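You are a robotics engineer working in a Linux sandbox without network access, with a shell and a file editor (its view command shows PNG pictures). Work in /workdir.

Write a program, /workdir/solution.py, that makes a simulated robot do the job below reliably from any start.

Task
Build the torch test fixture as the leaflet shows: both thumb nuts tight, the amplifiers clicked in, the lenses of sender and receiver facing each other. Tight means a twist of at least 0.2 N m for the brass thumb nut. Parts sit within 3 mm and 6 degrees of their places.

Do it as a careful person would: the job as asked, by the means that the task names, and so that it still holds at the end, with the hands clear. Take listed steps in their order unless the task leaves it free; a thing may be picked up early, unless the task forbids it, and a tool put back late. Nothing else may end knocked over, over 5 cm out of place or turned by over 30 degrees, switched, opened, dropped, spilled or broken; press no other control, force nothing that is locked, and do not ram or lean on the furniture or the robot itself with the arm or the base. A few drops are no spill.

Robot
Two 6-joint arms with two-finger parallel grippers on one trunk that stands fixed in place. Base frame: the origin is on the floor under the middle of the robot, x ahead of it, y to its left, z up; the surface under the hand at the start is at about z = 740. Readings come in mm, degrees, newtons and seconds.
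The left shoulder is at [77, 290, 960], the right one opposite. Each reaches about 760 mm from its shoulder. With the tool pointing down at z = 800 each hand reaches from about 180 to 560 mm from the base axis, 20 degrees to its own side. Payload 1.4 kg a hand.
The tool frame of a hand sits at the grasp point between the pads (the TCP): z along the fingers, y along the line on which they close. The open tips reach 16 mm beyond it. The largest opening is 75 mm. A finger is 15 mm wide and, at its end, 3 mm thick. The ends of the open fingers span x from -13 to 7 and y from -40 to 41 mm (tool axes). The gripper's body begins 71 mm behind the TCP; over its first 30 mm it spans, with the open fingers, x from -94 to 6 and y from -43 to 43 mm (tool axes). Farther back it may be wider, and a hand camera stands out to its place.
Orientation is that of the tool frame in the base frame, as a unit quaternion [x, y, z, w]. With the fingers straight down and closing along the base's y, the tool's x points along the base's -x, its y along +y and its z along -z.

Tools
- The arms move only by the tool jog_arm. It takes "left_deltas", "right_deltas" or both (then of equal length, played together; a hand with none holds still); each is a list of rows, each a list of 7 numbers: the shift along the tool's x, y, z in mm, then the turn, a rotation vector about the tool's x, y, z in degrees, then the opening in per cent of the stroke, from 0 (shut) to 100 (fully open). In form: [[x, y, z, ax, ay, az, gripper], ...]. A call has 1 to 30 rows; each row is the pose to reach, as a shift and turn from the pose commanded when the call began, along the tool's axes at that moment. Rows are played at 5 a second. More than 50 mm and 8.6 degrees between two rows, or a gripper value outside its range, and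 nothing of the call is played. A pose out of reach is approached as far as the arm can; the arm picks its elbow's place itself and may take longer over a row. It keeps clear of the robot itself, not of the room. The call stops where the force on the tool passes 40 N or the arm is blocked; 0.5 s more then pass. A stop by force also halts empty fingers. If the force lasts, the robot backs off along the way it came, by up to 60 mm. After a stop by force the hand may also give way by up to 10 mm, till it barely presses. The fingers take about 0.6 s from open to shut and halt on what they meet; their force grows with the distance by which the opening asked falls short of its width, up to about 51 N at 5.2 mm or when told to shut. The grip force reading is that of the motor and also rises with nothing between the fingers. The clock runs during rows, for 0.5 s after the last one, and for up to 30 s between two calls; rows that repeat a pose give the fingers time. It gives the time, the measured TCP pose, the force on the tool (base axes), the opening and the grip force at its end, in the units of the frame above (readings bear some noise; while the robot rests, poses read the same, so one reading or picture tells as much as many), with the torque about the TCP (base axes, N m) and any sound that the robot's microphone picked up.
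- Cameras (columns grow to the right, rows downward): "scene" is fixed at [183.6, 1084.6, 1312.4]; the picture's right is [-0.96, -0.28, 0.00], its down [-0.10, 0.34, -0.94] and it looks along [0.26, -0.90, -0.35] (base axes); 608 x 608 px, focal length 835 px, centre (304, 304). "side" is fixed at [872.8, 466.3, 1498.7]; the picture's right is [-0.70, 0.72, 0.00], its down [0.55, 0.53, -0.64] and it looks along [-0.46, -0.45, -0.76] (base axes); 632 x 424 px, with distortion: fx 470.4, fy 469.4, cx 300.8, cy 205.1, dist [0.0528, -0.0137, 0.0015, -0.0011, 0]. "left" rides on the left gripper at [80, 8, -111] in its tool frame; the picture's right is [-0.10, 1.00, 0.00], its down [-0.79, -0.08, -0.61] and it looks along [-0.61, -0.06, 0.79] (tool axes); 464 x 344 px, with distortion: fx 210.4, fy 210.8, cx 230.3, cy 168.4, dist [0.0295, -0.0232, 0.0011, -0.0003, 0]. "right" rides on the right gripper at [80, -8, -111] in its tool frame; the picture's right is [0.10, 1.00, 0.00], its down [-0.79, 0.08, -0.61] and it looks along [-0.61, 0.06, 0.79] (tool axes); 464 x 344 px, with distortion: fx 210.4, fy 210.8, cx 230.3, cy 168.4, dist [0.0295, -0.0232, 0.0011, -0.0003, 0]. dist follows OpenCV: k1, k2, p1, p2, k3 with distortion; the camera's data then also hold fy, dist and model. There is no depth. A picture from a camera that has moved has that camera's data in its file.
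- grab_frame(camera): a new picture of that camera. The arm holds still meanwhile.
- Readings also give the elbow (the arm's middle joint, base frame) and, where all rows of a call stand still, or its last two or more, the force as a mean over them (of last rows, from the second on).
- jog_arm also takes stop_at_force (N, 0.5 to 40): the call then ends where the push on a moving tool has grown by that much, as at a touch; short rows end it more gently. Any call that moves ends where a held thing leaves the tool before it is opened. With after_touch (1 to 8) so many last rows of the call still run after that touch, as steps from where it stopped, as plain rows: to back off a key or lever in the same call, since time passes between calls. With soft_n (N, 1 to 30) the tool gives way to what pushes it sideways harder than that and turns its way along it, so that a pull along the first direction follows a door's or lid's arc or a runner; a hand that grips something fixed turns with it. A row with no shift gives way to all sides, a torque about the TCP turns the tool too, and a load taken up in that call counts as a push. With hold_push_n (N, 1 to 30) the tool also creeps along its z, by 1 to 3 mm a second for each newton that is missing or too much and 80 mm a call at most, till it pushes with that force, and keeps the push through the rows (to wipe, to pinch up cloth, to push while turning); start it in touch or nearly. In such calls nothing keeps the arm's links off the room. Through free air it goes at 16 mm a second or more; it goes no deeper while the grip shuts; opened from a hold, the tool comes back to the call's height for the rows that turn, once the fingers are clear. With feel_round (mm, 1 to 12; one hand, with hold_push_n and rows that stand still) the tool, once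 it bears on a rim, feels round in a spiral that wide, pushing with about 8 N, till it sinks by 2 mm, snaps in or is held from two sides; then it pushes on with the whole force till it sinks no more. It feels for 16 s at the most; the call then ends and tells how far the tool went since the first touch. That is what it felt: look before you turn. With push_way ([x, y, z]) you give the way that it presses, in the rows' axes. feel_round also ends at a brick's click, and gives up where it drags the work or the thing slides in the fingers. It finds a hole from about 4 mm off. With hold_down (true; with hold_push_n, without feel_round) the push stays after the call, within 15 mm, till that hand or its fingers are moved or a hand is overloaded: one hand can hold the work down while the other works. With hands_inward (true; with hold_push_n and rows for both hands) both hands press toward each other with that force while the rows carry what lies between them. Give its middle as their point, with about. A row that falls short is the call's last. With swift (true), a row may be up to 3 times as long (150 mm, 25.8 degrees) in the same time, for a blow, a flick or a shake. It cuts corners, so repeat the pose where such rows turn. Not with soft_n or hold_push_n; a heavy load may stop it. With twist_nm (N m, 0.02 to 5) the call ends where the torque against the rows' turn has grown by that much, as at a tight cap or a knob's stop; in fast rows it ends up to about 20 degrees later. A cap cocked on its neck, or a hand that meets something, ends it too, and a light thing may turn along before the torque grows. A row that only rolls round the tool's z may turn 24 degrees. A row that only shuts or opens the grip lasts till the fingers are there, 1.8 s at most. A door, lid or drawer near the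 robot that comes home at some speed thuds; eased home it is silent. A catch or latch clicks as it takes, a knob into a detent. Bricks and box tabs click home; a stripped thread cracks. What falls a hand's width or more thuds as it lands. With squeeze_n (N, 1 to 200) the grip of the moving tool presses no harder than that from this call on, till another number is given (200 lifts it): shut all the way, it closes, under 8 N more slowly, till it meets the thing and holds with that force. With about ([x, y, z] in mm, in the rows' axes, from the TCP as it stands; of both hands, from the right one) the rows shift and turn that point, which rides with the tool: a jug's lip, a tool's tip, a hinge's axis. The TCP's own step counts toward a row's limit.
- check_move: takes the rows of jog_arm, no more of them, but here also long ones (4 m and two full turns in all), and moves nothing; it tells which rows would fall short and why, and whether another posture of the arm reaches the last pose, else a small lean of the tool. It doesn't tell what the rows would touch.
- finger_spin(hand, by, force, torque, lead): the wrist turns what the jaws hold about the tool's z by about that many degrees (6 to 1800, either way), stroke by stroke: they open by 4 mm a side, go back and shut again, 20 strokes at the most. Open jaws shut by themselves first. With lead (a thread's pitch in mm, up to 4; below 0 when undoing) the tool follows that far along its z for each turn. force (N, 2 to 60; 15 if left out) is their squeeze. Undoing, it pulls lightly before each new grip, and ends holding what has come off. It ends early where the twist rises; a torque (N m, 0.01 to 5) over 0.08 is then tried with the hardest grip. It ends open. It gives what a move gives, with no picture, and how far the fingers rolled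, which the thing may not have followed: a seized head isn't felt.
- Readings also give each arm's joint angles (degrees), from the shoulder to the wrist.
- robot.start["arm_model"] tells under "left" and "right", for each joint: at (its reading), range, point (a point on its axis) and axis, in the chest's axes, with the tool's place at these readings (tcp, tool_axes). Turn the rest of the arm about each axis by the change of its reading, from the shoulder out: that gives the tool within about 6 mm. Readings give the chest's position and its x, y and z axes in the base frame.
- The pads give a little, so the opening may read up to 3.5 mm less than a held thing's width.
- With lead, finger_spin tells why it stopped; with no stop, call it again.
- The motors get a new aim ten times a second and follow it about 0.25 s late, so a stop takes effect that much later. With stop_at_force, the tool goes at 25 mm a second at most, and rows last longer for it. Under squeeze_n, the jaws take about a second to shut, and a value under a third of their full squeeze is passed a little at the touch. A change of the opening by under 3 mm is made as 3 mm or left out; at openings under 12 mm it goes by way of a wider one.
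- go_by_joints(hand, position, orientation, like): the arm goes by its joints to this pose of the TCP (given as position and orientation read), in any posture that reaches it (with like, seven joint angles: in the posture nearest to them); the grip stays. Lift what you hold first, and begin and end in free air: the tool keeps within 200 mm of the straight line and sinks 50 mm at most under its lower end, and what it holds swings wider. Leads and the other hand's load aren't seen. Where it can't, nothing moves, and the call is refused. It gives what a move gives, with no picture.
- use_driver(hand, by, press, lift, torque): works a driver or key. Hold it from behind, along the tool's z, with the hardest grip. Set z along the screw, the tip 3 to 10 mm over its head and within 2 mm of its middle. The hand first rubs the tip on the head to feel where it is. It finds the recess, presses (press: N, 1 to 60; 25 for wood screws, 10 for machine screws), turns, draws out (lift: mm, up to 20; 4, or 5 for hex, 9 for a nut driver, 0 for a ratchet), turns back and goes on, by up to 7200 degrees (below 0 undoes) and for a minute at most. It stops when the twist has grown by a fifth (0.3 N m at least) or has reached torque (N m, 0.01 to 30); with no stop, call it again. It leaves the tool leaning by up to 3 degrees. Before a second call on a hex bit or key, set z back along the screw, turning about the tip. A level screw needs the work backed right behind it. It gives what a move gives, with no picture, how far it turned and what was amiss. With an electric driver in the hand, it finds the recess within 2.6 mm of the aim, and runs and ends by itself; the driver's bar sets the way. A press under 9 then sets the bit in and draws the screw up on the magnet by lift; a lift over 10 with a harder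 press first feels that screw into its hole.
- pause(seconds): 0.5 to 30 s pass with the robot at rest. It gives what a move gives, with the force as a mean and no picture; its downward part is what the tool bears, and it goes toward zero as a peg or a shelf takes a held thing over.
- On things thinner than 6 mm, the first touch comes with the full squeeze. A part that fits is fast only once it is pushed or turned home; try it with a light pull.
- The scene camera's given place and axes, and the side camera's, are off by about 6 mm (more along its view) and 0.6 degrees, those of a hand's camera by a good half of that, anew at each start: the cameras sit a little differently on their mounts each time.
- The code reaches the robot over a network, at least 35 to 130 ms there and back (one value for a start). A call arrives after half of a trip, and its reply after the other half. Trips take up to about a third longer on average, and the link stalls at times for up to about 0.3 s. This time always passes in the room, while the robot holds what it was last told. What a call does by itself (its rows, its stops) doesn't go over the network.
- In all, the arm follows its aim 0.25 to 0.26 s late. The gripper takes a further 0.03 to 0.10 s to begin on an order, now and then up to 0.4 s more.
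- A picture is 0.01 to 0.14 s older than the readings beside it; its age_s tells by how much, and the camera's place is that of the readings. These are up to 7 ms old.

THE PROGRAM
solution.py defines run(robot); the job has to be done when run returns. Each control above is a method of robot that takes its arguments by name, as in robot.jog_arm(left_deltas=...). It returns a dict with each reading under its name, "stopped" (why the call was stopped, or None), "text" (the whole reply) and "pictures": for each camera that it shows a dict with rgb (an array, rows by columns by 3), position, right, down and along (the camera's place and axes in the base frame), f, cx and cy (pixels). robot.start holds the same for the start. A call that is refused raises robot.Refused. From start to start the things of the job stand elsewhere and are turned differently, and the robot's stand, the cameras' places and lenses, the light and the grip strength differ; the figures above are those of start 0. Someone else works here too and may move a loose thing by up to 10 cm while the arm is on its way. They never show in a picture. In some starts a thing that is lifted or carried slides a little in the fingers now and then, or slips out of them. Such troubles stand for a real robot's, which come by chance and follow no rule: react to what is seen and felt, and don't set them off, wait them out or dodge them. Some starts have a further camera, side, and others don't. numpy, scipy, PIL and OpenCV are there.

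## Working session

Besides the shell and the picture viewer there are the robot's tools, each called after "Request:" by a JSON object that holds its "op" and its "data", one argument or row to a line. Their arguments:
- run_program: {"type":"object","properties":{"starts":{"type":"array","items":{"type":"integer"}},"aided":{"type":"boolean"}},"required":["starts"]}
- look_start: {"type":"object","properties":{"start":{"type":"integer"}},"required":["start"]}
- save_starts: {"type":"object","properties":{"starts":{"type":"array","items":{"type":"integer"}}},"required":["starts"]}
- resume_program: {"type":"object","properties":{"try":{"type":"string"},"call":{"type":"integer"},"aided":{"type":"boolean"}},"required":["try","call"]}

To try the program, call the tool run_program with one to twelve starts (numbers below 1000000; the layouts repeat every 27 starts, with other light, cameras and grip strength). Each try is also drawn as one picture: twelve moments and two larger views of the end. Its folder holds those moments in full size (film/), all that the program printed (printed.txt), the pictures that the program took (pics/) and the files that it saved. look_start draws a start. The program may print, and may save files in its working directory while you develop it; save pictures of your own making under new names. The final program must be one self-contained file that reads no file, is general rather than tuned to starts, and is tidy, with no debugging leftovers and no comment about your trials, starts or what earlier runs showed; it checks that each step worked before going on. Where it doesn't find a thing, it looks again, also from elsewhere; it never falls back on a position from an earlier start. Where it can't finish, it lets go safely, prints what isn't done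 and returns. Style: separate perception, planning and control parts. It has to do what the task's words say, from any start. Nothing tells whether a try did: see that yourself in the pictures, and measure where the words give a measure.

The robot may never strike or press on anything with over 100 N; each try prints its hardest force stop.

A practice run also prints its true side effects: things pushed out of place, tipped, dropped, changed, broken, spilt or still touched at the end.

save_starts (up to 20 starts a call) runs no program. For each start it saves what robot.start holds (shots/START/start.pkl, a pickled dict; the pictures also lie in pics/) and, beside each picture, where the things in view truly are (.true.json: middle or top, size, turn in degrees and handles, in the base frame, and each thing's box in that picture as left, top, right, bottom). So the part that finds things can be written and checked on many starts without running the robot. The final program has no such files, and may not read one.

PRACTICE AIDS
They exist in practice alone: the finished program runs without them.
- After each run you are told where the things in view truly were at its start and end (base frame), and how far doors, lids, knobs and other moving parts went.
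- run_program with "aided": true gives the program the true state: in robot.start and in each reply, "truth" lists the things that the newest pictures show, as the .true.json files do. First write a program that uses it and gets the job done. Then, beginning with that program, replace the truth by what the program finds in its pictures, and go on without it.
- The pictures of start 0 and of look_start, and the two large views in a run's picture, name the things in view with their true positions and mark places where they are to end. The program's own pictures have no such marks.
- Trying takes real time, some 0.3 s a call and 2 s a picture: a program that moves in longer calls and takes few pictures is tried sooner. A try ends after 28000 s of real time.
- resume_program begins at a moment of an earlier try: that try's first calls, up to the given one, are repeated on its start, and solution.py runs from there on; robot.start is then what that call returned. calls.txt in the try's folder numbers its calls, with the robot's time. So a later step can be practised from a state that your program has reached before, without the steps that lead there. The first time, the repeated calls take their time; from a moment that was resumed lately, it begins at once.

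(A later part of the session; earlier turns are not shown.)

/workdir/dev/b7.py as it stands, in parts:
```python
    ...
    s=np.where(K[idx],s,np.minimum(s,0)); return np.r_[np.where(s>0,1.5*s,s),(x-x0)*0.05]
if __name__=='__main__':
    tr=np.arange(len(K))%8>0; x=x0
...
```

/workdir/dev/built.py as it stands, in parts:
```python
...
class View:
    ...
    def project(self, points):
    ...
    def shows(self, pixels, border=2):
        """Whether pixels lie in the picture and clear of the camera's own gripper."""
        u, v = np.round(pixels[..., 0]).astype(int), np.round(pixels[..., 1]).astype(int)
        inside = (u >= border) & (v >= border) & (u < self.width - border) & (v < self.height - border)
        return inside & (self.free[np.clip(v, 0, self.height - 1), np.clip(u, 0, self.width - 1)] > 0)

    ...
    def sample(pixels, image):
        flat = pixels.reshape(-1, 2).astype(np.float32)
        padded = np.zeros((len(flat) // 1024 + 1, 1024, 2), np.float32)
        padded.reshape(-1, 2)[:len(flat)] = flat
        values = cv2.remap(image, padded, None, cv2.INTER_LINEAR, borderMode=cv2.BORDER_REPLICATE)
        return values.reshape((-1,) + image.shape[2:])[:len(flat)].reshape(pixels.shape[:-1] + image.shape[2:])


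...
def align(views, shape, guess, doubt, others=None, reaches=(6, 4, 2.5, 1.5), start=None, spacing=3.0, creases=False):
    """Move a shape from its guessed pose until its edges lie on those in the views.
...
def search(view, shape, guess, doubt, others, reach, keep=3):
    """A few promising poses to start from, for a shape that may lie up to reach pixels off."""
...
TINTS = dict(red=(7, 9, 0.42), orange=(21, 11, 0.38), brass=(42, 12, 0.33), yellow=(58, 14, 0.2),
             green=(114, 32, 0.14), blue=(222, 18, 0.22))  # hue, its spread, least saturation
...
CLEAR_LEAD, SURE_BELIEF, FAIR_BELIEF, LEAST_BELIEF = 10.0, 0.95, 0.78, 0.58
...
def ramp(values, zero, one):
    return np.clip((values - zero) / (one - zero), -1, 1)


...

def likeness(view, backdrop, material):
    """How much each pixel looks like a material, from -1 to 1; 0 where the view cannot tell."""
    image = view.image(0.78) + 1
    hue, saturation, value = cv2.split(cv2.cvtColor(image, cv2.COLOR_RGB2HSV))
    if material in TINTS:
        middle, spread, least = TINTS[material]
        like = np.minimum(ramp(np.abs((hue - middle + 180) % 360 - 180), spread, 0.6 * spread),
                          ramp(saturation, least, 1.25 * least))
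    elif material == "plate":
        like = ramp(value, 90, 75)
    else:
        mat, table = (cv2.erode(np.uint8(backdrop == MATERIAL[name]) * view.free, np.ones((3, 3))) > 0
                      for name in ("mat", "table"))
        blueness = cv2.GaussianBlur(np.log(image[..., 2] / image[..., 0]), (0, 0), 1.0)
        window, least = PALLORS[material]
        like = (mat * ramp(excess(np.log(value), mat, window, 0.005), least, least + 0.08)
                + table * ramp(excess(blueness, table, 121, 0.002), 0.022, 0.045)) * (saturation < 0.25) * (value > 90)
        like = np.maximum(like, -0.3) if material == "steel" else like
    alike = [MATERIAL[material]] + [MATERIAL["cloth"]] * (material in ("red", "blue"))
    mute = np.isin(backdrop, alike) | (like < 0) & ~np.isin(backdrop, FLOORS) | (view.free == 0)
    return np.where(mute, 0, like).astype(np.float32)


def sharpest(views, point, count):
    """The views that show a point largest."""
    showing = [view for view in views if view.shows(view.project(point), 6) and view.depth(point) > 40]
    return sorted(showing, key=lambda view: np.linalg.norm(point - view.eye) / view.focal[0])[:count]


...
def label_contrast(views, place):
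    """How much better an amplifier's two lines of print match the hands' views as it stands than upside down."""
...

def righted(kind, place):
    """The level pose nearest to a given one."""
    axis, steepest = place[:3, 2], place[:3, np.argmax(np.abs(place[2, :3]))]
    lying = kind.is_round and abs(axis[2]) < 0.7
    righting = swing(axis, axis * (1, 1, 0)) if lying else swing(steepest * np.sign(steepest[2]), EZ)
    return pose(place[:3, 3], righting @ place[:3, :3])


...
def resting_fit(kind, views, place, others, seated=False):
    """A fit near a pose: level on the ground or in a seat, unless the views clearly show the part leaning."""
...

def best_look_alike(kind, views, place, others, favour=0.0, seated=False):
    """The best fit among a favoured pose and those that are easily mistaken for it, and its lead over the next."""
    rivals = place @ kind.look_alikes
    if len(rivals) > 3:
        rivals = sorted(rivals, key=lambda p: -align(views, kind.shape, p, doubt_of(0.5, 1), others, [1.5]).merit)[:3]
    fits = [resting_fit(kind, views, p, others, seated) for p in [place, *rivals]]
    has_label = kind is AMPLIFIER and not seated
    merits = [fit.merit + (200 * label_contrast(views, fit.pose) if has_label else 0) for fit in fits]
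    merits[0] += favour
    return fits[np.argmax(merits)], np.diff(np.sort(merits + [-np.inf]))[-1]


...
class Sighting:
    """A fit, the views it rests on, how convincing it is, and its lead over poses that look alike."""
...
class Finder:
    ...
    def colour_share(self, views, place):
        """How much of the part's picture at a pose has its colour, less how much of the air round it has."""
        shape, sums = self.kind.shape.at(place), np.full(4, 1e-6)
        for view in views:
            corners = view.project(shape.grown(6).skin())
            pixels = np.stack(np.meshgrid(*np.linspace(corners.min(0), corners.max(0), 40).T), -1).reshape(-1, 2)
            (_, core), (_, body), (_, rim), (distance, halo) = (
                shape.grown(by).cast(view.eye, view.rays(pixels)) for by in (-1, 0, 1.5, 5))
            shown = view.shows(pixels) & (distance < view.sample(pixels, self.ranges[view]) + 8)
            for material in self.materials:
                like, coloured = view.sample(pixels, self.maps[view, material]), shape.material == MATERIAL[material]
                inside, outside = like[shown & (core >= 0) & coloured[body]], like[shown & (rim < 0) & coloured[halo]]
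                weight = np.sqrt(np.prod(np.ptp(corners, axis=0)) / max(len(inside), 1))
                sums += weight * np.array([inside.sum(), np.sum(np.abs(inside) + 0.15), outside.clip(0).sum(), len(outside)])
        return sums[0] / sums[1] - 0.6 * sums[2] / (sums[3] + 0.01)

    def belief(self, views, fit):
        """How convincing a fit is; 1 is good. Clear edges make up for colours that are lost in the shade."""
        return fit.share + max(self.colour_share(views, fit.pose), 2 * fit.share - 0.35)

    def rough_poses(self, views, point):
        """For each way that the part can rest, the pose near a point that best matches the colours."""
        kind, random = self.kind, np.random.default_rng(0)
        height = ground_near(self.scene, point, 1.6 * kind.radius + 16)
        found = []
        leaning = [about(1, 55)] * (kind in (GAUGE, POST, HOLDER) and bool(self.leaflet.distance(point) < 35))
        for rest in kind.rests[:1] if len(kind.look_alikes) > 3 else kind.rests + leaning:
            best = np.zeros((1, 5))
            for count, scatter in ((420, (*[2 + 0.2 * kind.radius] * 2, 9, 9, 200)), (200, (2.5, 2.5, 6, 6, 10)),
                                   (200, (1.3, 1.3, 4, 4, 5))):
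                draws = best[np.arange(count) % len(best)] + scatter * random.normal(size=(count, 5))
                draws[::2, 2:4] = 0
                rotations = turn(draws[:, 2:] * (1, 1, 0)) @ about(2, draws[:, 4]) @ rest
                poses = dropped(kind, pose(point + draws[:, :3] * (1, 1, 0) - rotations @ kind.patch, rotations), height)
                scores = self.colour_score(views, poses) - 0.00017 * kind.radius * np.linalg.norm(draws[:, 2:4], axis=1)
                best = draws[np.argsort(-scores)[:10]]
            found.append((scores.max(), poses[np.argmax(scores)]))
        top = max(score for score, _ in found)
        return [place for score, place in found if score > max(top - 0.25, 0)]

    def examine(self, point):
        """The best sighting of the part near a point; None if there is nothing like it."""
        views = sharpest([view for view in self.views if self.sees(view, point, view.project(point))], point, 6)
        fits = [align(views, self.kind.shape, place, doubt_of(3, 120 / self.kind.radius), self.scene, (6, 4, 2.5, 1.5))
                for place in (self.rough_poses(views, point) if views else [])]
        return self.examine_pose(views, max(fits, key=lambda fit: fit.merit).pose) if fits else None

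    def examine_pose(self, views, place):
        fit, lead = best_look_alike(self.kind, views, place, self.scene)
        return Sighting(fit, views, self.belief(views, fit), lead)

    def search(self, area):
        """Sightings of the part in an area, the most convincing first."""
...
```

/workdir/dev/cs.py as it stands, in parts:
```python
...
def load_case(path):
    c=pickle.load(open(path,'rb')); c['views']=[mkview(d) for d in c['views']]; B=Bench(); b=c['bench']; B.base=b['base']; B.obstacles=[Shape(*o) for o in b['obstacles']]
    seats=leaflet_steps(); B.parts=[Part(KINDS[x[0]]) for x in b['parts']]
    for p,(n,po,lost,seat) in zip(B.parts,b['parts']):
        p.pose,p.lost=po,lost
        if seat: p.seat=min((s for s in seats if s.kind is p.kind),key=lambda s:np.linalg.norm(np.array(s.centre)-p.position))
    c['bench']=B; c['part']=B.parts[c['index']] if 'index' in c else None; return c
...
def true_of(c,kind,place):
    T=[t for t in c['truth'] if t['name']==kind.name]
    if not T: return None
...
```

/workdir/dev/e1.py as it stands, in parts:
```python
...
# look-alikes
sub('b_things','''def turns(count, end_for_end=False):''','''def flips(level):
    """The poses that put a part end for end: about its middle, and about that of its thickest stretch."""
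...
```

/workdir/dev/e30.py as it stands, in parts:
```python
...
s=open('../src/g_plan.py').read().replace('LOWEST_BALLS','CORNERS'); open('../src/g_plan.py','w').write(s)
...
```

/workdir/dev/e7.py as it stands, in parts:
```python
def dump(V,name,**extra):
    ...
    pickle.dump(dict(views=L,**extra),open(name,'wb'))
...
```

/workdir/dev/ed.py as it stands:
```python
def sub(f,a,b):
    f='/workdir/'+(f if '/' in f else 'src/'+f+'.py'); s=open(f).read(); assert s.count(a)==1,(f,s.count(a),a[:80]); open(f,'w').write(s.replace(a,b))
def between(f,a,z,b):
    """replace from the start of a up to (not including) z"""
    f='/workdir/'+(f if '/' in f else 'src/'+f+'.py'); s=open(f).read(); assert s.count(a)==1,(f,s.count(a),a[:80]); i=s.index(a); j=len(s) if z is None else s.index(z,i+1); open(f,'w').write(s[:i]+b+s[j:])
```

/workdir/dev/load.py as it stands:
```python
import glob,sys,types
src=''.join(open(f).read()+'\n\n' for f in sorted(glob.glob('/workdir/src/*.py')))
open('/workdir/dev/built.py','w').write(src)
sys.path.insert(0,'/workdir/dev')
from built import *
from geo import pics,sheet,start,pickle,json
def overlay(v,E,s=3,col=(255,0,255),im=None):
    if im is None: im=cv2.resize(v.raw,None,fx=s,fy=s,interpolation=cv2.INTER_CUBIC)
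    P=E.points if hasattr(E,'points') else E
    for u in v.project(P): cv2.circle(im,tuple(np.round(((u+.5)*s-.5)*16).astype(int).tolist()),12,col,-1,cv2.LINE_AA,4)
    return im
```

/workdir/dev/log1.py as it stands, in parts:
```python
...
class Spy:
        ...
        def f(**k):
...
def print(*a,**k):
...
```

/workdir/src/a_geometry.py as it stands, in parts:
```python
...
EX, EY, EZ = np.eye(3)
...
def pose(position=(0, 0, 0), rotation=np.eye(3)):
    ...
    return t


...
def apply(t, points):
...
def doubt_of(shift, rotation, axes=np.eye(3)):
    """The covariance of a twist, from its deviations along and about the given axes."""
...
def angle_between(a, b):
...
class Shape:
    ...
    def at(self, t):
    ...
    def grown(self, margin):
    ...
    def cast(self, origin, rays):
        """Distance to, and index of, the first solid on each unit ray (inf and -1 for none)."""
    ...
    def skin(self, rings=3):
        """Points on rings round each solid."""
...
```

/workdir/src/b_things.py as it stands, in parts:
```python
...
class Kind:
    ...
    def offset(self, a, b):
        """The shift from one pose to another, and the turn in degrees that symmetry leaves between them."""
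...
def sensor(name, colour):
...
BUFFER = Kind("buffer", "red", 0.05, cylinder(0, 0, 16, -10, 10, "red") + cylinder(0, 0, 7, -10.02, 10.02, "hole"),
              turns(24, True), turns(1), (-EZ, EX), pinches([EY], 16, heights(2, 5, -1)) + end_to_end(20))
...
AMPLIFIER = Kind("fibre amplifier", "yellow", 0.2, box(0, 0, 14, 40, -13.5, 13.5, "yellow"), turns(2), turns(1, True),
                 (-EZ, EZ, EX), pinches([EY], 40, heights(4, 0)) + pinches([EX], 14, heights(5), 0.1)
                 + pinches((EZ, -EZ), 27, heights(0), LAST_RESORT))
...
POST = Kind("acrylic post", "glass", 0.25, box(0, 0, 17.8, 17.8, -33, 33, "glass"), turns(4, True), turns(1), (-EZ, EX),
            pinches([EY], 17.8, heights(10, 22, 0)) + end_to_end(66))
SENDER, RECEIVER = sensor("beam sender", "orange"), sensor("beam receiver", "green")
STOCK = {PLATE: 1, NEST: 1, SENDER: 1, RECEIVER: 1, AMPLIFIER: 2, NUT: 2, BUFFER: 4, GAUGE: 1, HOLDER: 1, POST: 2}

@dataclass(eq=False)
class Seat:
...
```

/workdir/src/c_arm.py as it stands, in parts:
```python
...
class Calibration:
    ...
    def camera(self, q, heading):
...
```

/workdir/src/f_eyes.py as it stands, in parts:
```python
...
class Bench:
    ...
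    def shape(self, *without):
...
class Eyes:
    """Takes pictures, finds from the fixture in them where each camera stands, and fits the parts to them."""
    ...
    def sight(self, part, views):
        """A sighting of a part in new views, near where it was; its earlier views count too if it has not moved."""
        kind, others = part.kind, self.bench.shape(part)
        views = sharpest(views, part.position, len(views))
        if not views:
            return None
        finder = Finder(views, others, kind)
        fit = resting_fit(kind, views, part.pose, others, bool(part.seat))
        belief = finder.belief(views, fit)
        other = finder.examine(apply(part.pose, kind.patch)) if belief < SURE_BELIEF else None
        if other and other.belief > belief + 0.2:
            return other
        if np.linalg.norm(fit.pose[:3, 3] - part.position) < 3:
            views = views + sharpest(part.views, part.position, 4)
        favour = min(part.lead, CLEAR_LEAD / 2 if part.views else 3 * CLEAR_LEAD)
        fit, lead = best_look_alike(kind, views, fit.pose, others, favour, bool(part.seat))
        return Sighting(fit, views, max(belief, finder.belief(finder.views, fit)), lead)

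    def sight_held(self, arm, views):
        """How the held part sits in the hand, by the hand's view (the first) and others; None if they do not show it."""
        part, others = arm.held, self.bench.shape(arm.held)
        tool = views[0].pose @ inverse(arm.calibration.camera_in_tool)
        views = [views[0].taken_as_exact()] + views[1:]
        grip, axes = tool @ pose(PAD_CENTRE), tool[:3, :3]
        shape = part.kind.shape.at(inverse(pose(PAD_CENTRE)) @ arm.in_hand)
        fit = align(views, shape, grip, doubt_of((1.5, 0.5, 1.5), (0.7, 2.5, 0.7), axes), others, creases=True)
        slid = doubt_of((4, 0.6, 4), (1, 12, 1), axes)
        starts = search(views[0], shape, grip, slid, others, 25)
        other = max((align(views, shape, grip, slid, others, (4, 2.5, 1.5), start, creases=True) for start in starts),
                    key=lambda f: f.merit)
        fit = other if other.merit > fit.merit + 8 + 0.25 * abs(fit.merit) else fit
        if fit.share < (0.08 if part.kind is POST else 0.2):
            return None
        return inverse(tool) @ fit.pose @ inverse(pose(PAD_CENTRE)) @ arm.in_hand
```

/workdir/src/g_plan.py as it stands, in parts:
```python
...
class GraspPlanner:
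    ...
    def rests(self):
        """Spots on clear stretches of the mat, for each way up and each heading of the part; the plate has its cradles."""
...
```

```bash
cd /workdir/dev && export OMP_NUM_THREADS=1 && cat > e2.py <<'E'
from ed import *
between('e_find','def likeness(','    elif material == "plate":','''def tint(view, material):
    """How much each pixel has the hue of a vivid material, from -1 to 1."""
    hue, saturation, _ = cv2.split(cv2.cvtColor(view.image(0.78) + 1, cv2.COLOR_RGB2HSV))
    middle, spread, least = TINTS[material]
    return np.minimum(ramp(np.abs((hue - middle + 180) % 360 - 180), spread, 0.6 * spread),
                      ramp(saturation, least, 1.25 * least))


def likeness(view, backdrop, material):
    """How much each pixel looks like a material, from -1 to 1; 0 where the view cannot tell."""
    image = view.image(0.78) + 1
    _, saturation, value = cv2.split(cv2.cvtColor(image, cv2.COLOR_RGB2HSV))
    if material in TINTS:
        like = tint(view, material)
''')
sub('e_find','''def righted(kind, place):''','''def pixels_round(view, shape):
    """A grid of pixels over a shape's picture, and the area that each stands for."""
    corners = view.project(shape.skin())
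    pixels = np.stack(np.meshgrid(*np.linspace(corners.min(0), corners.max(0), 40).T), -1).reshape(-1, 2)
    return pixels, np.prod(np.ptp(corners, axis=0)) / len(pixels)


def lens_gaps(views, kind, places, others):
    """For each pose of a sensor, by how many pixels the views favour a gap in its colour where the lens would be."""
    gaps, body, lens = np.zeros(len(places)), kind.shape[:1], kind.shape[1:2].grown(-0.5)
    for view in views:
        pixels, area = pixels_round(view, body.at(places[0]))
        rays, like = view.rays(pixels), view.sample(pixels, tint(view, kind.colour)) * view.shows(pixels)
        before = np.isfinite(body.grown(-1.5).at(places[0]).cast(view.eye, rays)[0])
        behind = (body.at(places[0]) + others).cast(view.eye, rays)[0]
        gaps -= [area * like[before & (lens.at(place).cast(view.eye, rays)[0] < behind)].sum() for place in places]
    return gaps


def righted(kind, place):''')
between('e_find','def best_look_alike(','@dataclass','''def marks(kind, views, places, others, seated):
    """The merit that each pose gains from an amplifier's print or a sensor's lens."""
    if kind is AMPLIFIER and not seated:
        return 200 * np.array([label_contrast(views, place) for place in places])
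    return 0.2 * lens_gaps(views, kind, places, others) if kind in SENSORS else np.zeros(len(places))


def best_look_alike(kind, views, place, others, favour=0.0, seated=False):
    """The best fit among a favoured pose and those that are easily mistaken for it, and its lead over the next."""
    rivals = place @ kind.look_alikes
    if kind in SENSORS:
        merits = [align(views, kind.shape, rival, doubt_of(0.5, 1), others, [1.5]).merit for rival in rivals]
        rivals = rivals[np.argsort(merits + marks(kind, views, rivals, others, seated))[-3:]]
    fits = [resting_fit(kind, views, p, others, seated) for p in [place, *rivals]]
    merits = np.array([fit.merit + marks(kind, views, [fit.pose], others, seated)[0] for fit in fits])
    merits[0] += favour
    best = fits[np.argmax(merits)]
    differing = [merit for merit, fit in zip(merits, fits) if kind.offset(best.pose, fit.pose)[1] > 30]
    return best, merits.max() - max(differing, default=-np.inf)


''')
sub('e_find','''            corners = view.project(shape.grown(6).skin())
            pixels = np.stack(np.meshgrid(*np.linspace(corners.min(0), corners.max(0), 40).T), -1).reshape(-1, 2)
''','''            pixels, area = pixels_round(view, shape.grown(6))
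''')
sub('e_find','weight = np.sqrt(np.prod(np.ptp(corners, axis=0)) / max(len(inside), 1))','weight = np.sqrt(area * len(pixels) / max(len(inside), 1))')
sub('e_find','kind.rests[:1] if len(kind.look_alikes) > 3 else','kind.rests[:1] if kind in SENSORS else')
sub('b_things','SENDER, RECEIVER = sensor("beam sender", "orange"), sensor("beam receiver", "green")','SENDER, RECEIVER = SENSORS = sensor("beam sender", "orange"), sensor("beam receiver", "green")')
between('f_eyes','''        other = finder.examine(apply''','''    def sight_held''','''        if belief < SURE_BELIEF:
            slid = search(views[0], kind.shape, part.pose, doubt_of((6, 6, 0.2), (0.5, 0.5, 8)), others, 25)[0]
            rivals = filter(None, [finder.examine_pose(views, slid), finder.examine(apply(part.pose, kind.patch))])
            rival = max(rivals, key=lambda sighting: sighting.belief)
            if rival.belief > belief + 0.2:
                return rival
        if belief > LEAST_BELIEF - 0.2 and np.linalg.norm(fit.pose[:3, 3] - part.position) < 3:
            views = views + sharpest(part.views, part.position, 4)
        favour = min(part.lead, CLEAR_LEAD / 2 if part.views else 3 * CLEAR_LEAD)
        fit, lead = best_look_alike(kind, views, fit.pose, others, favour, bool(part.seat))
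        fresh = align(finder.views, kind.shape, fit.pose, doubt_of(0.5, 1), others, (2.5, 1.5))
        return Sighting(fit, views, max(belief, finder.belief(finder.views, fresh)), lead)

''')
E
python3 e2.py && cat > s9.py <<'E'
from cs import *
import sys,types,time
def work(f):
    c=load_case(f); p=c['part']; B=c['bench']
    if p.pose is None or not c['truth']: return None
    t0=time.time(); s=Eyes.sight(types.SimpleNamespace(bench=B),p,c['views'])
    if s is None or c['result'] is None: return None
    def err(P):
        d,t=true_of(c,p.kind,P); tilt=angle_between(P[:3,2],EZ); dt=abs(tilt-t['tilt']); dt=min(dt,abs(180-tilt-t['tilt'])) if p.kind in(BUFFER,POST) else dt
        return np.linalg.norm(d),dt
    return f[14:],p.kind.name.split()[-1][:4],''.join(v.camera[0] for v in c['views']),err(c['result']),err(s.fit.pose),s.belief,s.lead,time.time()-t0
if __name__=='__main__':
    import multiprocessing as mp
    F=sorted(sum([glob.glob(f'/workdir/runs/{sys.argv[1]}*/case_*_sight_{k}*.pkl') for k in sys.argv[2:] or ['']],[]))
    R=[r for r in mp.Pool(2).map(work,F,4) if r]; pickle.dump(R,open('s9.pkl','wb'))
    bad=lambda e:e[0]>3.2 or e[1]>12
    print(len(R),'old bad',sum(bad(r[3]) for r in R),'new bad',sum(bad(r[4]) for r in R),'good but <fair',sum(not bad(r[4]) and r[5]<FAIR_BELIEF for r in R),'time',np.mean([r[7] for r in R]))
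    for r in R:
        if bad(r[3]) or bad(r[4]) or r[5]<FAIR_BELIEF or r[6]<10: print(r[0][9:21].replace('/case',''),r[1],r[2],'old %.1f %.0f'%r[3],'new %.1f %.0f'%r[4],'b%.2f l%.0f'%(r[5],min(r[6],99)))
E
time python3 s9.py 031
```

```text
490 old bad 44 new bad 88 good but <fair 5 time 0.6071091437826351
189_024 nut lss old 0.6 0 new 0.8 0 b1.72 l7
189_029 nut lss old 0.5 0 new 0.5 0 b1.35 l3
189_030 nut rss old 0.6 0 new 0.5 0 b1.26 l9
189_033 nut rss old 0.5 0 new 6.0 180 b1.08 l1
189_034 nut rss old 2.2 0 new 2.2 0 b1.14 l0
189_035 nut rss old 1.5 0 new 1.5 0 b1.21 l6
189_036 ampl rss old 1.4 1 new 1.4 5 b1.38 l0
189_039 ampl rss old 0.7 0 new 0.7 0 b1.41 l0
189_044 ampl rss old 0.8 0 new 0.8 180 b1.81 l0
189_048 ampl rss old 0.3 0 new 0.3 0 b1.39 l9
189_049 ampl lss old 0.4 0 new 1.2 2 b1.79 l0
189_052 ampl lss old 0.8 0 new 0.8 0 b1.44 l0
189_056 ampl lss old 0.9 0 new 0.9 180 b1.93 l0
189_057 nest rss old 0.7 0 new 12.8 179 b1.29 l2
189_060 nest rss old 1.3 0 new 1.3 0 b1.70 l9
189_061 hold lss old 0.2 0 new 0.8 0 b1.48 l9
189_064 hold lss old 1.2 0 new 1.2 0 b1.39 l3
189_077 rece r old 1.5 1 new 5.4 88 b1.31 l3
189_078 rece rr old 1.5 1 new 5.5 88 b1.21 l4
189_079 rece rss old 1.9 1 new 3.6 1 b1.27 l0
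189_082 rece rss old 1.4 1 new 5.2 45 b1.45 l1
189_083 rece rss old 1.3 1 new 0.9 1 b1.36 l4
189_086 rece rss old 0.9 0 new 6.0 89 b1.43 l7
189_093 send r old 1.9 0 new 2.9 1 b1.34 l2
189_095 send rss old 2.4 4 new 3.0 5 b1.43 l3
189_098 send rss old 1.4 0 new 2.9 4 b1.77 l6
189_099 send lss old 0.7 0 new 3.7 1 b2.19 l0
189_102 send lss old 1.2 0 new 1.1 0 b1.87 l3
189_103 ampl lsslss old 1.0 0 new 1.0 0 b1.73 l0
189_104 ampl lsslss old 0.7 0 new 0.7 180 b1.72 l0
189_108 send lsslss old 1.0 0 new 0.8 0 b1.37 l8
190_005 post r old 1.1 0 new 1.2 0 b0.65 l99
190_011 nut lss old 1.3 5 new 1.7 5 b1.03 l0
190_014 nut lss old 1.2 0 new 1.2 0 b1.58 l4
190_039 nut lss old 1.1 0 new 1.1 0 b1.59 l4
190_042 nut lss old 0.4 0 new 0.4 0 b1.44 l5
190_044 nut lss old 0.6 0 new 6.1 180 b1.38 l3
190_045 nut lss old 0.9 0 new 0.9 0 b1.24 l2
190_046 nut rss old 0.4 0 new 0.7 0 b1.43 l1
190_052 nut rss old 0.4 0 new 0.4 0 b1.27 l7
190_053 nut rss old 0.7 0 new 0.7 0 b1.30 l6
190_054 nut rss old 0.7 0 new 0.7 0 b1.34 l5
190_063 ampl rss old 1.1 0 new 1.1 180 b1.81 l0
190_084 ampl rss old 1.2 0 new 1.2 180 b1.53 l0
190_085 nest rss old 2.5 1 new 2.5 1 b1.34 l5
190_089 hold lss old 0.6 0 new 0.2 0 b1.63 l3
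190_093 hold lss old 0.7 0 new 0.7 0 b1.28 l8
190_100 hold rss old 1.6 0 new 1.6 0 b1.94 l6
190_102 hold rss old 1.8 0 new 1.8 0 b1.88 l5
190_104 hold rss old 7.4 19 new 6.0 15 b0.88 l3
190_111 hold r old 1.8 0 new 1.4 180 b1.24 l0
190_133 send rss old 1.1 1 new 1.3 2 b1.52 l10
190_136 send rss old 0.9 0 new 0.8 0 b1.93 l6
190_137 ampl rssrss old 0.8 0 new 0.8 180 b1.73 l0
190_138 ampl rssrss old 0.8 0 new 0.8 180 b1.80 l0
190_139 nest rssrss old 2.0 0 new 2.0 0 b1.50 l4
191_002 gaug r old 0.3 0 new 0.5 0 b0.78 l99
191_004 buff rss old 10.5 90 new 10.5 90 b0.20 l99
191_005 buff r old 11.1 0 new 11.1 0 b0.49 l99
191_006 buff rr old 5.5 90 new 5.5 90 b0.68 l99
191_007 buff rrr old 5.5 90 new 5.5 90 b0.68 l99
191_029 nut lss old 2.0 3 new 0.9 0 b1.35 l9
191_032 nut lss old 0.6 0 new 0.6 0 b1.38 l7
191_033 nut lss old 0.8 0 new 0.9 0 b1.32 l6
191_038 nut lss old 0.7 0 new 0.7 0 b1.53 l6
191_039 nut rss old 1.8 0 new 1.6 0 b1.23 l6
191_043 nut lss old 0.9 0 new 0.8 0 b1.45 l10
191_046 nut lss old 0.4 0 new 0.4 0 b1.16 l7
191_047 nut rss old 0.9 0 new 0.9 0 b1.43 l3
191_048 nut rss old 0.4 0 new 0.4 0 b1.53 l7
191_049 ampl rss old 8.5 18 new 5.4 17 b1.16 l0
191_061 ampl rss old 0.5 0 new 0.5 180 b1.51 l0
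191_062 nest rss old 1.8 2 new 13.0 178 b1.64 l5
191_065 nest rss old 1.2 0 new 1.2 0 b1.44 l3
191_071 hold ll old 12.3 0 new 0.5 0 b1.26 l15
191_072 hold lss old 12.6 0 new 0.7 0 b1.41 l17
191_075 hold lss old 11.1 180 new 1.2 0 b1.45 l12
191_076 hold r old 11.2 180 new 0.7 0 b1.66 l16
191_077 hold rss old 11.7 180 new 0.7 0 b1.77 l23
191_081 hold r old 11.7 175 new 0.7 0 b1.41 l6
191_082 hold rr old 11.7 175 new 0.3 0 b1.60 l33
191_083 hold rrr old 12.5 175 new 0.0 0 b1.53 l35
191_085 hold lss old 0.2 0 new 0.5 0 b1.54 l5
191_092 hold lss old 1.5 0 new 1.5 0 b1.37 l4
191_093 gaug rss old 0.5 0 new 1.0 0 b0.77 l99
191_109 rece r old 5.4 1 new 1.9 1 b1.36 l24
191_111 rece rss old 3.0 1 new 3.9 1 b1.45 l24
191_120 send rss old 0.8 0 new 0.8 0 b1.47 l3
191_121 ampl rssrss old 0.7 0 new 0.7 0 b1.63 l0
191_122 nest rssrss old 1.4 0 new 1.4 0 b1.46 l3
191_125 send rssrss old 0.9 0 new 5.4 90 b1.78 l5
192_014 buff rss old 2.9 0 new 3.6 0 b1.06 l99
192_022 nut lss old 0.4 0 new 6.7 178 b1.58 l3
192_026 nut lss old 0.4 0 new 0.4 0 b1.77 l8
192_027 nut lss old 0.9 0 new 0.9 0 b1.57 l6
192_028 nut lss old 0.8 0 new 6.7 178 b1.53 l1
192_031 nut lss old 1.4 4 new 1.4 4 b1.22 l5
192_032 nut rss old 1.6 0 new 7.0 180 b1.17 l1
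192_037 ampl lss old 7.2 90 new 7.2 90 b1.42 l0
192_038 ampl l old 6.3 90 new 8.1 86 b1.42 l8
192_039 ampl lss old 6.5 89 new 7.3 90 b1.20 l0
192_043 ampl lss old 8.3 99 new 8.3 81 b1.20 l0
192_048 ampl rss old 1.3 0 new 1.3 0 b1.88 l0
192_053 ampl lss old 0.7 0 new 1.2 2 b1.79 l0
192_056 ampl lss old 1.2 0 new 1.2 180 b1.35 l0
192_057 ampl lss old 1.2 0 new 1.0 180 b1.74 l0
192_060 ampl lss old 0.7 0 new 0.7 0 b1.94 l0
192_061 nest rss old 1.6 0 new 1.6 1 b1.48 l8
192_065 hold lss old 0.4 0 new 0.5 0 b1.61 l9
192_082 rece r old 0.9 1 new 6.6 2 b1.67 l0
192_087 send rss old 0.3 0 new 2.8 87 b1.27 l4
192_090 send rss old 1.4 0 new 1.4 0 b1.98 l6
192_091 ampl rssrss old 0.8 0 new 0.8 0 b1.72 l0
192_092 ampl rssrss old 0.8 0 new 0.8 180 b1.75 l0
192_093 nest rssrss old 1.2 0 new 1.2 0 b1.49 l2
192_095 rece rssrss old 0.8 0 new 0.9 0 b1.35 l5
192_096 send rssrss old 0.8 0 new 0.7 0 b1.74 l7
193_032 nut lss old 0.8 0 new 0.9 0 b1.57 l4
193_035 nut lss old 0.5 0 new 0.5 0 b1.81 l7
193_036 nut lss old 1.0 0 new 1.0 0 b1.47 l9
193_037 nut lss old 0.6 0 new 0.6 0 b1.43 l7
193_038 nut lss old 0.4 0 new 0.3 0 b1.19 l6
193_041 nut lss old 0.7 0 new 0.7 0 b1.15 l5
193_042 nut lss old 1.6 0 new 1.6 0 b1.36 l4
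193_043 nut lss old 0.6 0 new 0.6 0 b1.39 l3
193_051 ampl lss old 0.5 0 new 0.5 0 b1.44 l0
193_056 ampl lss old 1.5 0 new 2.5 2 b1.96 l0
193_059 ampl lss old 0.7 0 new 0.7 180 b1.44 l0
193_060 ampl lss old 0.9 1 new 0.8 0 b1.93 l0
193_063 ampl lss old 0.8 0 new 0.8 180 b1.86 l0
193_064 nest lss old 1.0 0 new 12.1 180 b1.54 l8
193_067 nest lss old 1.9 0 new 1.9 0 b1.42 l3
193_068 hold lss old 70.1 90 new 70.6 90 b-0.11 l5
193_069 hold l old 37.6 90 new 37.6 90 b0.18 l3
193_070 hold ll old 69.7 89 new 69.7 89 b-0.16 l11
193_071 hold lll old 69.7 90 new 74.4 89 b-0.19 l14
193_072 hold lss old 69.0 88 new 61.4 86 b0.17 l18
193_073 hold l old 69.9 89 new 67.9 88 b0.20 l10
193_074 hold ll old 34.2 90 new 34.2 90 b0.18 l7
193_075 hold lll old 69.0 89 new 69.0 89 b-0.20 l15
193_077 hold lss old 0.6 0 new 1.1 0 b1.37 l2
193_084 hold lss old 1.0 0 new 1.0 0 b1.02 l2
193_103 send r old 0.2 0 new 0.9 0 b1.75 l5
193_104 send rss old 0.7 0 new 4.3 90 b1.87 l1
193_107 send rss old 0.9 0 new 0.8 0 b1.71 l1
193_108 ampl rssrss old 0.6 0 new 0.6 0 b1.75 l0
193_109 ampl rssrss old 0.7 0 new 0.7 0 b1.91 l0
193_113 send rssrss old 1.1 0 new 1.0 0 b1.48 l2
194_002 nut l old 0.5 0 new 0.5 0 b1.09 l3
194_003 nut ll old 0.5 0 new 4.9 177 b1.05 l3
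194_024 nut lss old 1.5 4 new 1.6 170 b1.02 l0
194_028 nut lss old 0.8 0 new 0.8 0 b1.57 l5
194_029 nut lss old 1.3 0 new 1.3 0 b1.50 l5
194_030 nut lss old 0.9 0 new 1.6 180 b0.96 l3
194_033 nut lss old 4.5 0 new 5.0 0 b0.99 l1
194_034 nut lss old 1.0 0 new 1.0 0 b1.36 l9
194_039 nut lss old 0.9 0 new 6.0 180 b1.02 l0
194_040 nut rss old 1.0 0 new 1.0 0 b1.46 l4
194_041 nut rss old 0.4 0 new 0.4 0 b1.79 l3
194_049 ampl lss old 0.7 0 new 0.7 0 b1.39 l0
194_054 ampl lss old 2.1 0 new 2.1 180 b2.12 l0
194_062 ampl lss old 0.7 0 new 0.7 180 b1.41 l0
194_063 ampl lss old 0.9 0 new 1.0 180 b1.52 l0
194_066 ampl lss old 1.2 0 new 1.2 0 b1.91 l0
194_067 nest lss old 0.6 0 new 11.4 180 b1.79 l2
194_070 nest lss old 1.5 0 new 1.5 0 b1.45 l0
194_092 send r old 0.3 0 new 4.4 90 b1.79 l3
194_093 send rss old 0.3 0 new 0.3 0 b1.98 l3
194_096 send rss old 1.0 0 new 4.6 90 b1.39 l2
194_097 ampl rssrss old 0.5 0 new 0.5 180 b1.51 l0
194_098 ampl rssrss old 0.8 0 new 0.8 180 b1.61 l0
194_099 nest rssrss old 1.5 0 new 1.5 0 b1.42 l2
194_101 rece rssrss old 1.0 0 new 0.9 0 b1.33 l10
194_102 send rssrss old 1.1 0 new 1.1 0 b1.67 l10
195_004 buff lss old 100.2 0 new 100.3 0 b-0.33 l99
195_005 buff l old 100.1 0 new 100.1 0 b-0.35 l99
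195_006 buff ll old 100.1 0 new 100.2 0 b-0.35 l99
195_007 buff lll old 100.1 0 new 100.2 0 b-0.35 l99
195_017 buff lss old 1.6 0 new 2.3 0 b0.63 l99
195_019 buff lss old 12.4 0 new 12.4 0 b0.94 l99
195_020 buff lss old 2.6 0 new 2.6 0 b0.67 l99
195_021 buff lss old 6.3 77 new 6.3 77 b1.06 l99
213_005 post r old 6.1 0 new 6.5 0 b1.15 l99
213_026 nut lss old 0.3 0 new 7.7 178 b1.45 l7
213_029 nut lss old 1.1 0 new 1.1 0 b1.64 l2
213_030 nut lss old 1.2 0 new 1.2 0 b1.42 l3
213_031 nut lss old 1.4 0 new 1.4 0 b1.50 l6
213_032 nut l old 0.5 0 new 2.2 0 b1.40 l5
213_033 nut lss old 0.5 0 new 0.5 0 b1.16 l4
213_037 nut lss old 0.1 0 new 0.9 0 b1.25 l9
213_040 nut lss old 1.0 0 new 1.0 0 b1.25 l8
213_041 nut lss old 0.8 0 new 0.8 0 b1.52 l8
213_042 nut lss old 0.6 0 new 0.6 0 b1.38 l6
213_043 ampl rss old 5.1 6 new 5.1 1 b1.19 l32
213_047 ampl rss old 1.2 0 new 1.2 0 b1.52 l4
213_059 ampl lss old 1.8 0 new 1.8 0 b1.82 l0
213_060 ampl lss old 3.2 6 new 3.2 6 b1.25 l0
213_070 ampl lss old 0.5 0 new 0.5 180 b1.57 l0
213_071 ampl lss old 0.6 0 new 0.7 180 b1.46 l0
213_074 ampl lss old 0.9 0 new 0.9 180 b1.75 l0
213_075 nest lss old 0.7 0 new 12.6 178 b1.61 l11
213_078 nest lss old 1.5 4 new 1.5 4 b1.78 l3
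213_086 hold l old 1.4 0 new 12.6 180 b1.89 l3
213_094 post rss old 7.1 1 new 7.2 1 b0.90 l99
213_099 post r old 6.1 0 new 6.1 0 b0.68 l99
213_100 post rr old 4.5 5 new 4.5 5 b0.97 l99
213_101 post rss old 2.3 3 new 3.8 3 b1.17 l99
213_105 rece r old 0.3 0 new 0.9 91 b1.43 l0
213_106 rece rr old 4.4 90 new 0.4 0 b1.33 l24
213_107 rece rrr old 4.5 90 new 0.2 0 b1.26 l61
213_108 rece rss old 4.3 91 new 4.0 94 b1.27 l7
213_111 rece lss old 4.2 91 new 1.5 92 b1.37 l0
213_114 rece l old 0.5 0 new 0.6 0 b1.46 l9
213_119 send r old 1.6 2 new 2.2 3 b2.19 l2
213_120 send rr old 1.4 1 new 0.8 1 b2.21 l4
213_121 send rrl old 1.7 0 new 1.6 0 b1.89 l5
213_122 send rss old 1.5 1 new 1.3 3 b1.60 l0
213_125 send rss old 0.4 1 new 0.4 1 b1.77 l2
213_126 send rss old 0.7 1 new 0.8 0 b1.94 l1
213_129 send rss old 1.7 0 new 1.7 0 b1.83 l7
213_130 ampl rssrss old 0.7 0 new 0.7 0 b1.62 l0
213_131 ampl rssrss old 0.6 0 new 0.6 180 b1.73 l0
213_132 nest rssrss old 1.7 0 new 1.7 0 b1.42 l8
213_135 send rssrss old 1.5 0 new 1.5 0 b1.65 l7
real	2m41.107s
user	4m48.274s
sys	0m23.092s
```

```bash
cd /workdir; ls; wc -l src/*.py; ls dev dev/__pycache__; ls runs | tail -20
```

```text
__pycache__
bak
dev
pics
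runs
shots
solution.py
src
start0
tab.py
v
    12 src/0_head.py
   241 src/a_geometry.py
   180 src/b_things.py
   222 src/c_arm.py
   294 src/d_vision.py
   312 src/e_find.py
   248 src/f_eyes.py
   349 src/g_plan.py
   223 src/h_control.py
   170 src/i_workplace.py
   307 src/j_skills.py
   115 src/k_job.py
  2673 total
dev:
V.pkl
V1.pkl
V11.pkl
V12.pkl
V19.pkl
V2.pkl
V6.pkl
V7.pkl
a1.py
a2.py
a3.py
a4.py
a5.py
a6.py
b1.py
b2.py
b3.py
b4.py
b5.py
b6.py
b7.py
b8.py
ba.py
ba2.py
bel.pkl
bel.py
body.pkl
bodyfit.pkl
built.py
cal1.py
cfg.py
cfg0.py
cm.pkl
cm1.py
cm2.py
cm3.py
cm4.pkl
cm4.py
cm5.py
cm6.py
crops.py
cs.py
d4.py
det.py
det_0.pkl
det_1.pkl
det_10.pkl
det_11.pkl
det_12.pkl
det_13.pkl
det_14.pkl
det_15.pkl
det_16.pkl
det_17.pkl
det_18.pkl
det_19.pkl
det_2.pkl
det_20.pkl
det_21.pkl
det_22.pkl
det_23.pkl
det_24.pkl
det_25.pkl
det_26.pkl
det_3.pkl
det_4.pkl
det_5.pkl
det_6.pkl
det_7.pkl
det_8.pkl
det_9.pkl
dv.py
e1.py
e2.py
e3.py
e30.py
e31.py
e32.py
e33.py
e4.py
e5.py
e6.py
e7.py
ed.py
ev_held.py
ev_loc.py
fit1.py
fit2.py
geo.py
h0.py
l1.py
l2.py
l3.py
lf_020_start81.pkl
lf_020_start82.pkl
lf_020_start83.pkl
lf_020_start84.pkl
lf_020_start85.pkl
lf_020_start86.pkl
lf_020_start87.pkl
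lf_020_start88.pkl
lf_020_start89.pkl
lf_020_start90.pkl
lf_020_start91.pkl
lf_020_start92.pkl
lf_025_start120.pkl
lf_025_start121.pkl
lf_025_start122.pkl
lf_025_start123.pkl
lf_025_start124.pkl
lf_025_start125.pkl
lf_025_start126.pkl
lf_025_start127.pkl
lf_026_start128.pkl
lf_026_start129.pkl
lf_026_start130.pkl
lf_026_start131.pkl
lf_026_start132.pkl
lf_026_start133.pkl
lf_026_start134.pkl
lg.sh
lk.py
lm.pkl
lm.py
load.py
log1.py
m1.py
m2.py
m3.py
m4.py
m5.py
mk.sh
mock.py
models.py
mon.sh
p1.py
p5.py
pk.py
plot.py
rb.pkl
rb.py
rb2.pkl
rb2.py
rb3.pkl
rb4.py
rb5.py
s9.pkl
s9.py
stk.py
sv.py
t1.py
t10.py
t11.py
t12.py
t5.py
t6.py
t7.py
t8.py
t9.py
vj.py
w1.py
w2.py
w3.py
xbody.py
xlib.py
027_start159
027_start161
028_start168
028_start170
028_start175
028_start179
028_start181
028_start184
028_start185
028_start186
029_start26
030_start26
031_start189
031_start190
031_start191
031_start192
031_start193
031_start194
031_start195
031_start213ls: cannot access 'dev/__pycache__': No such file or directory
```

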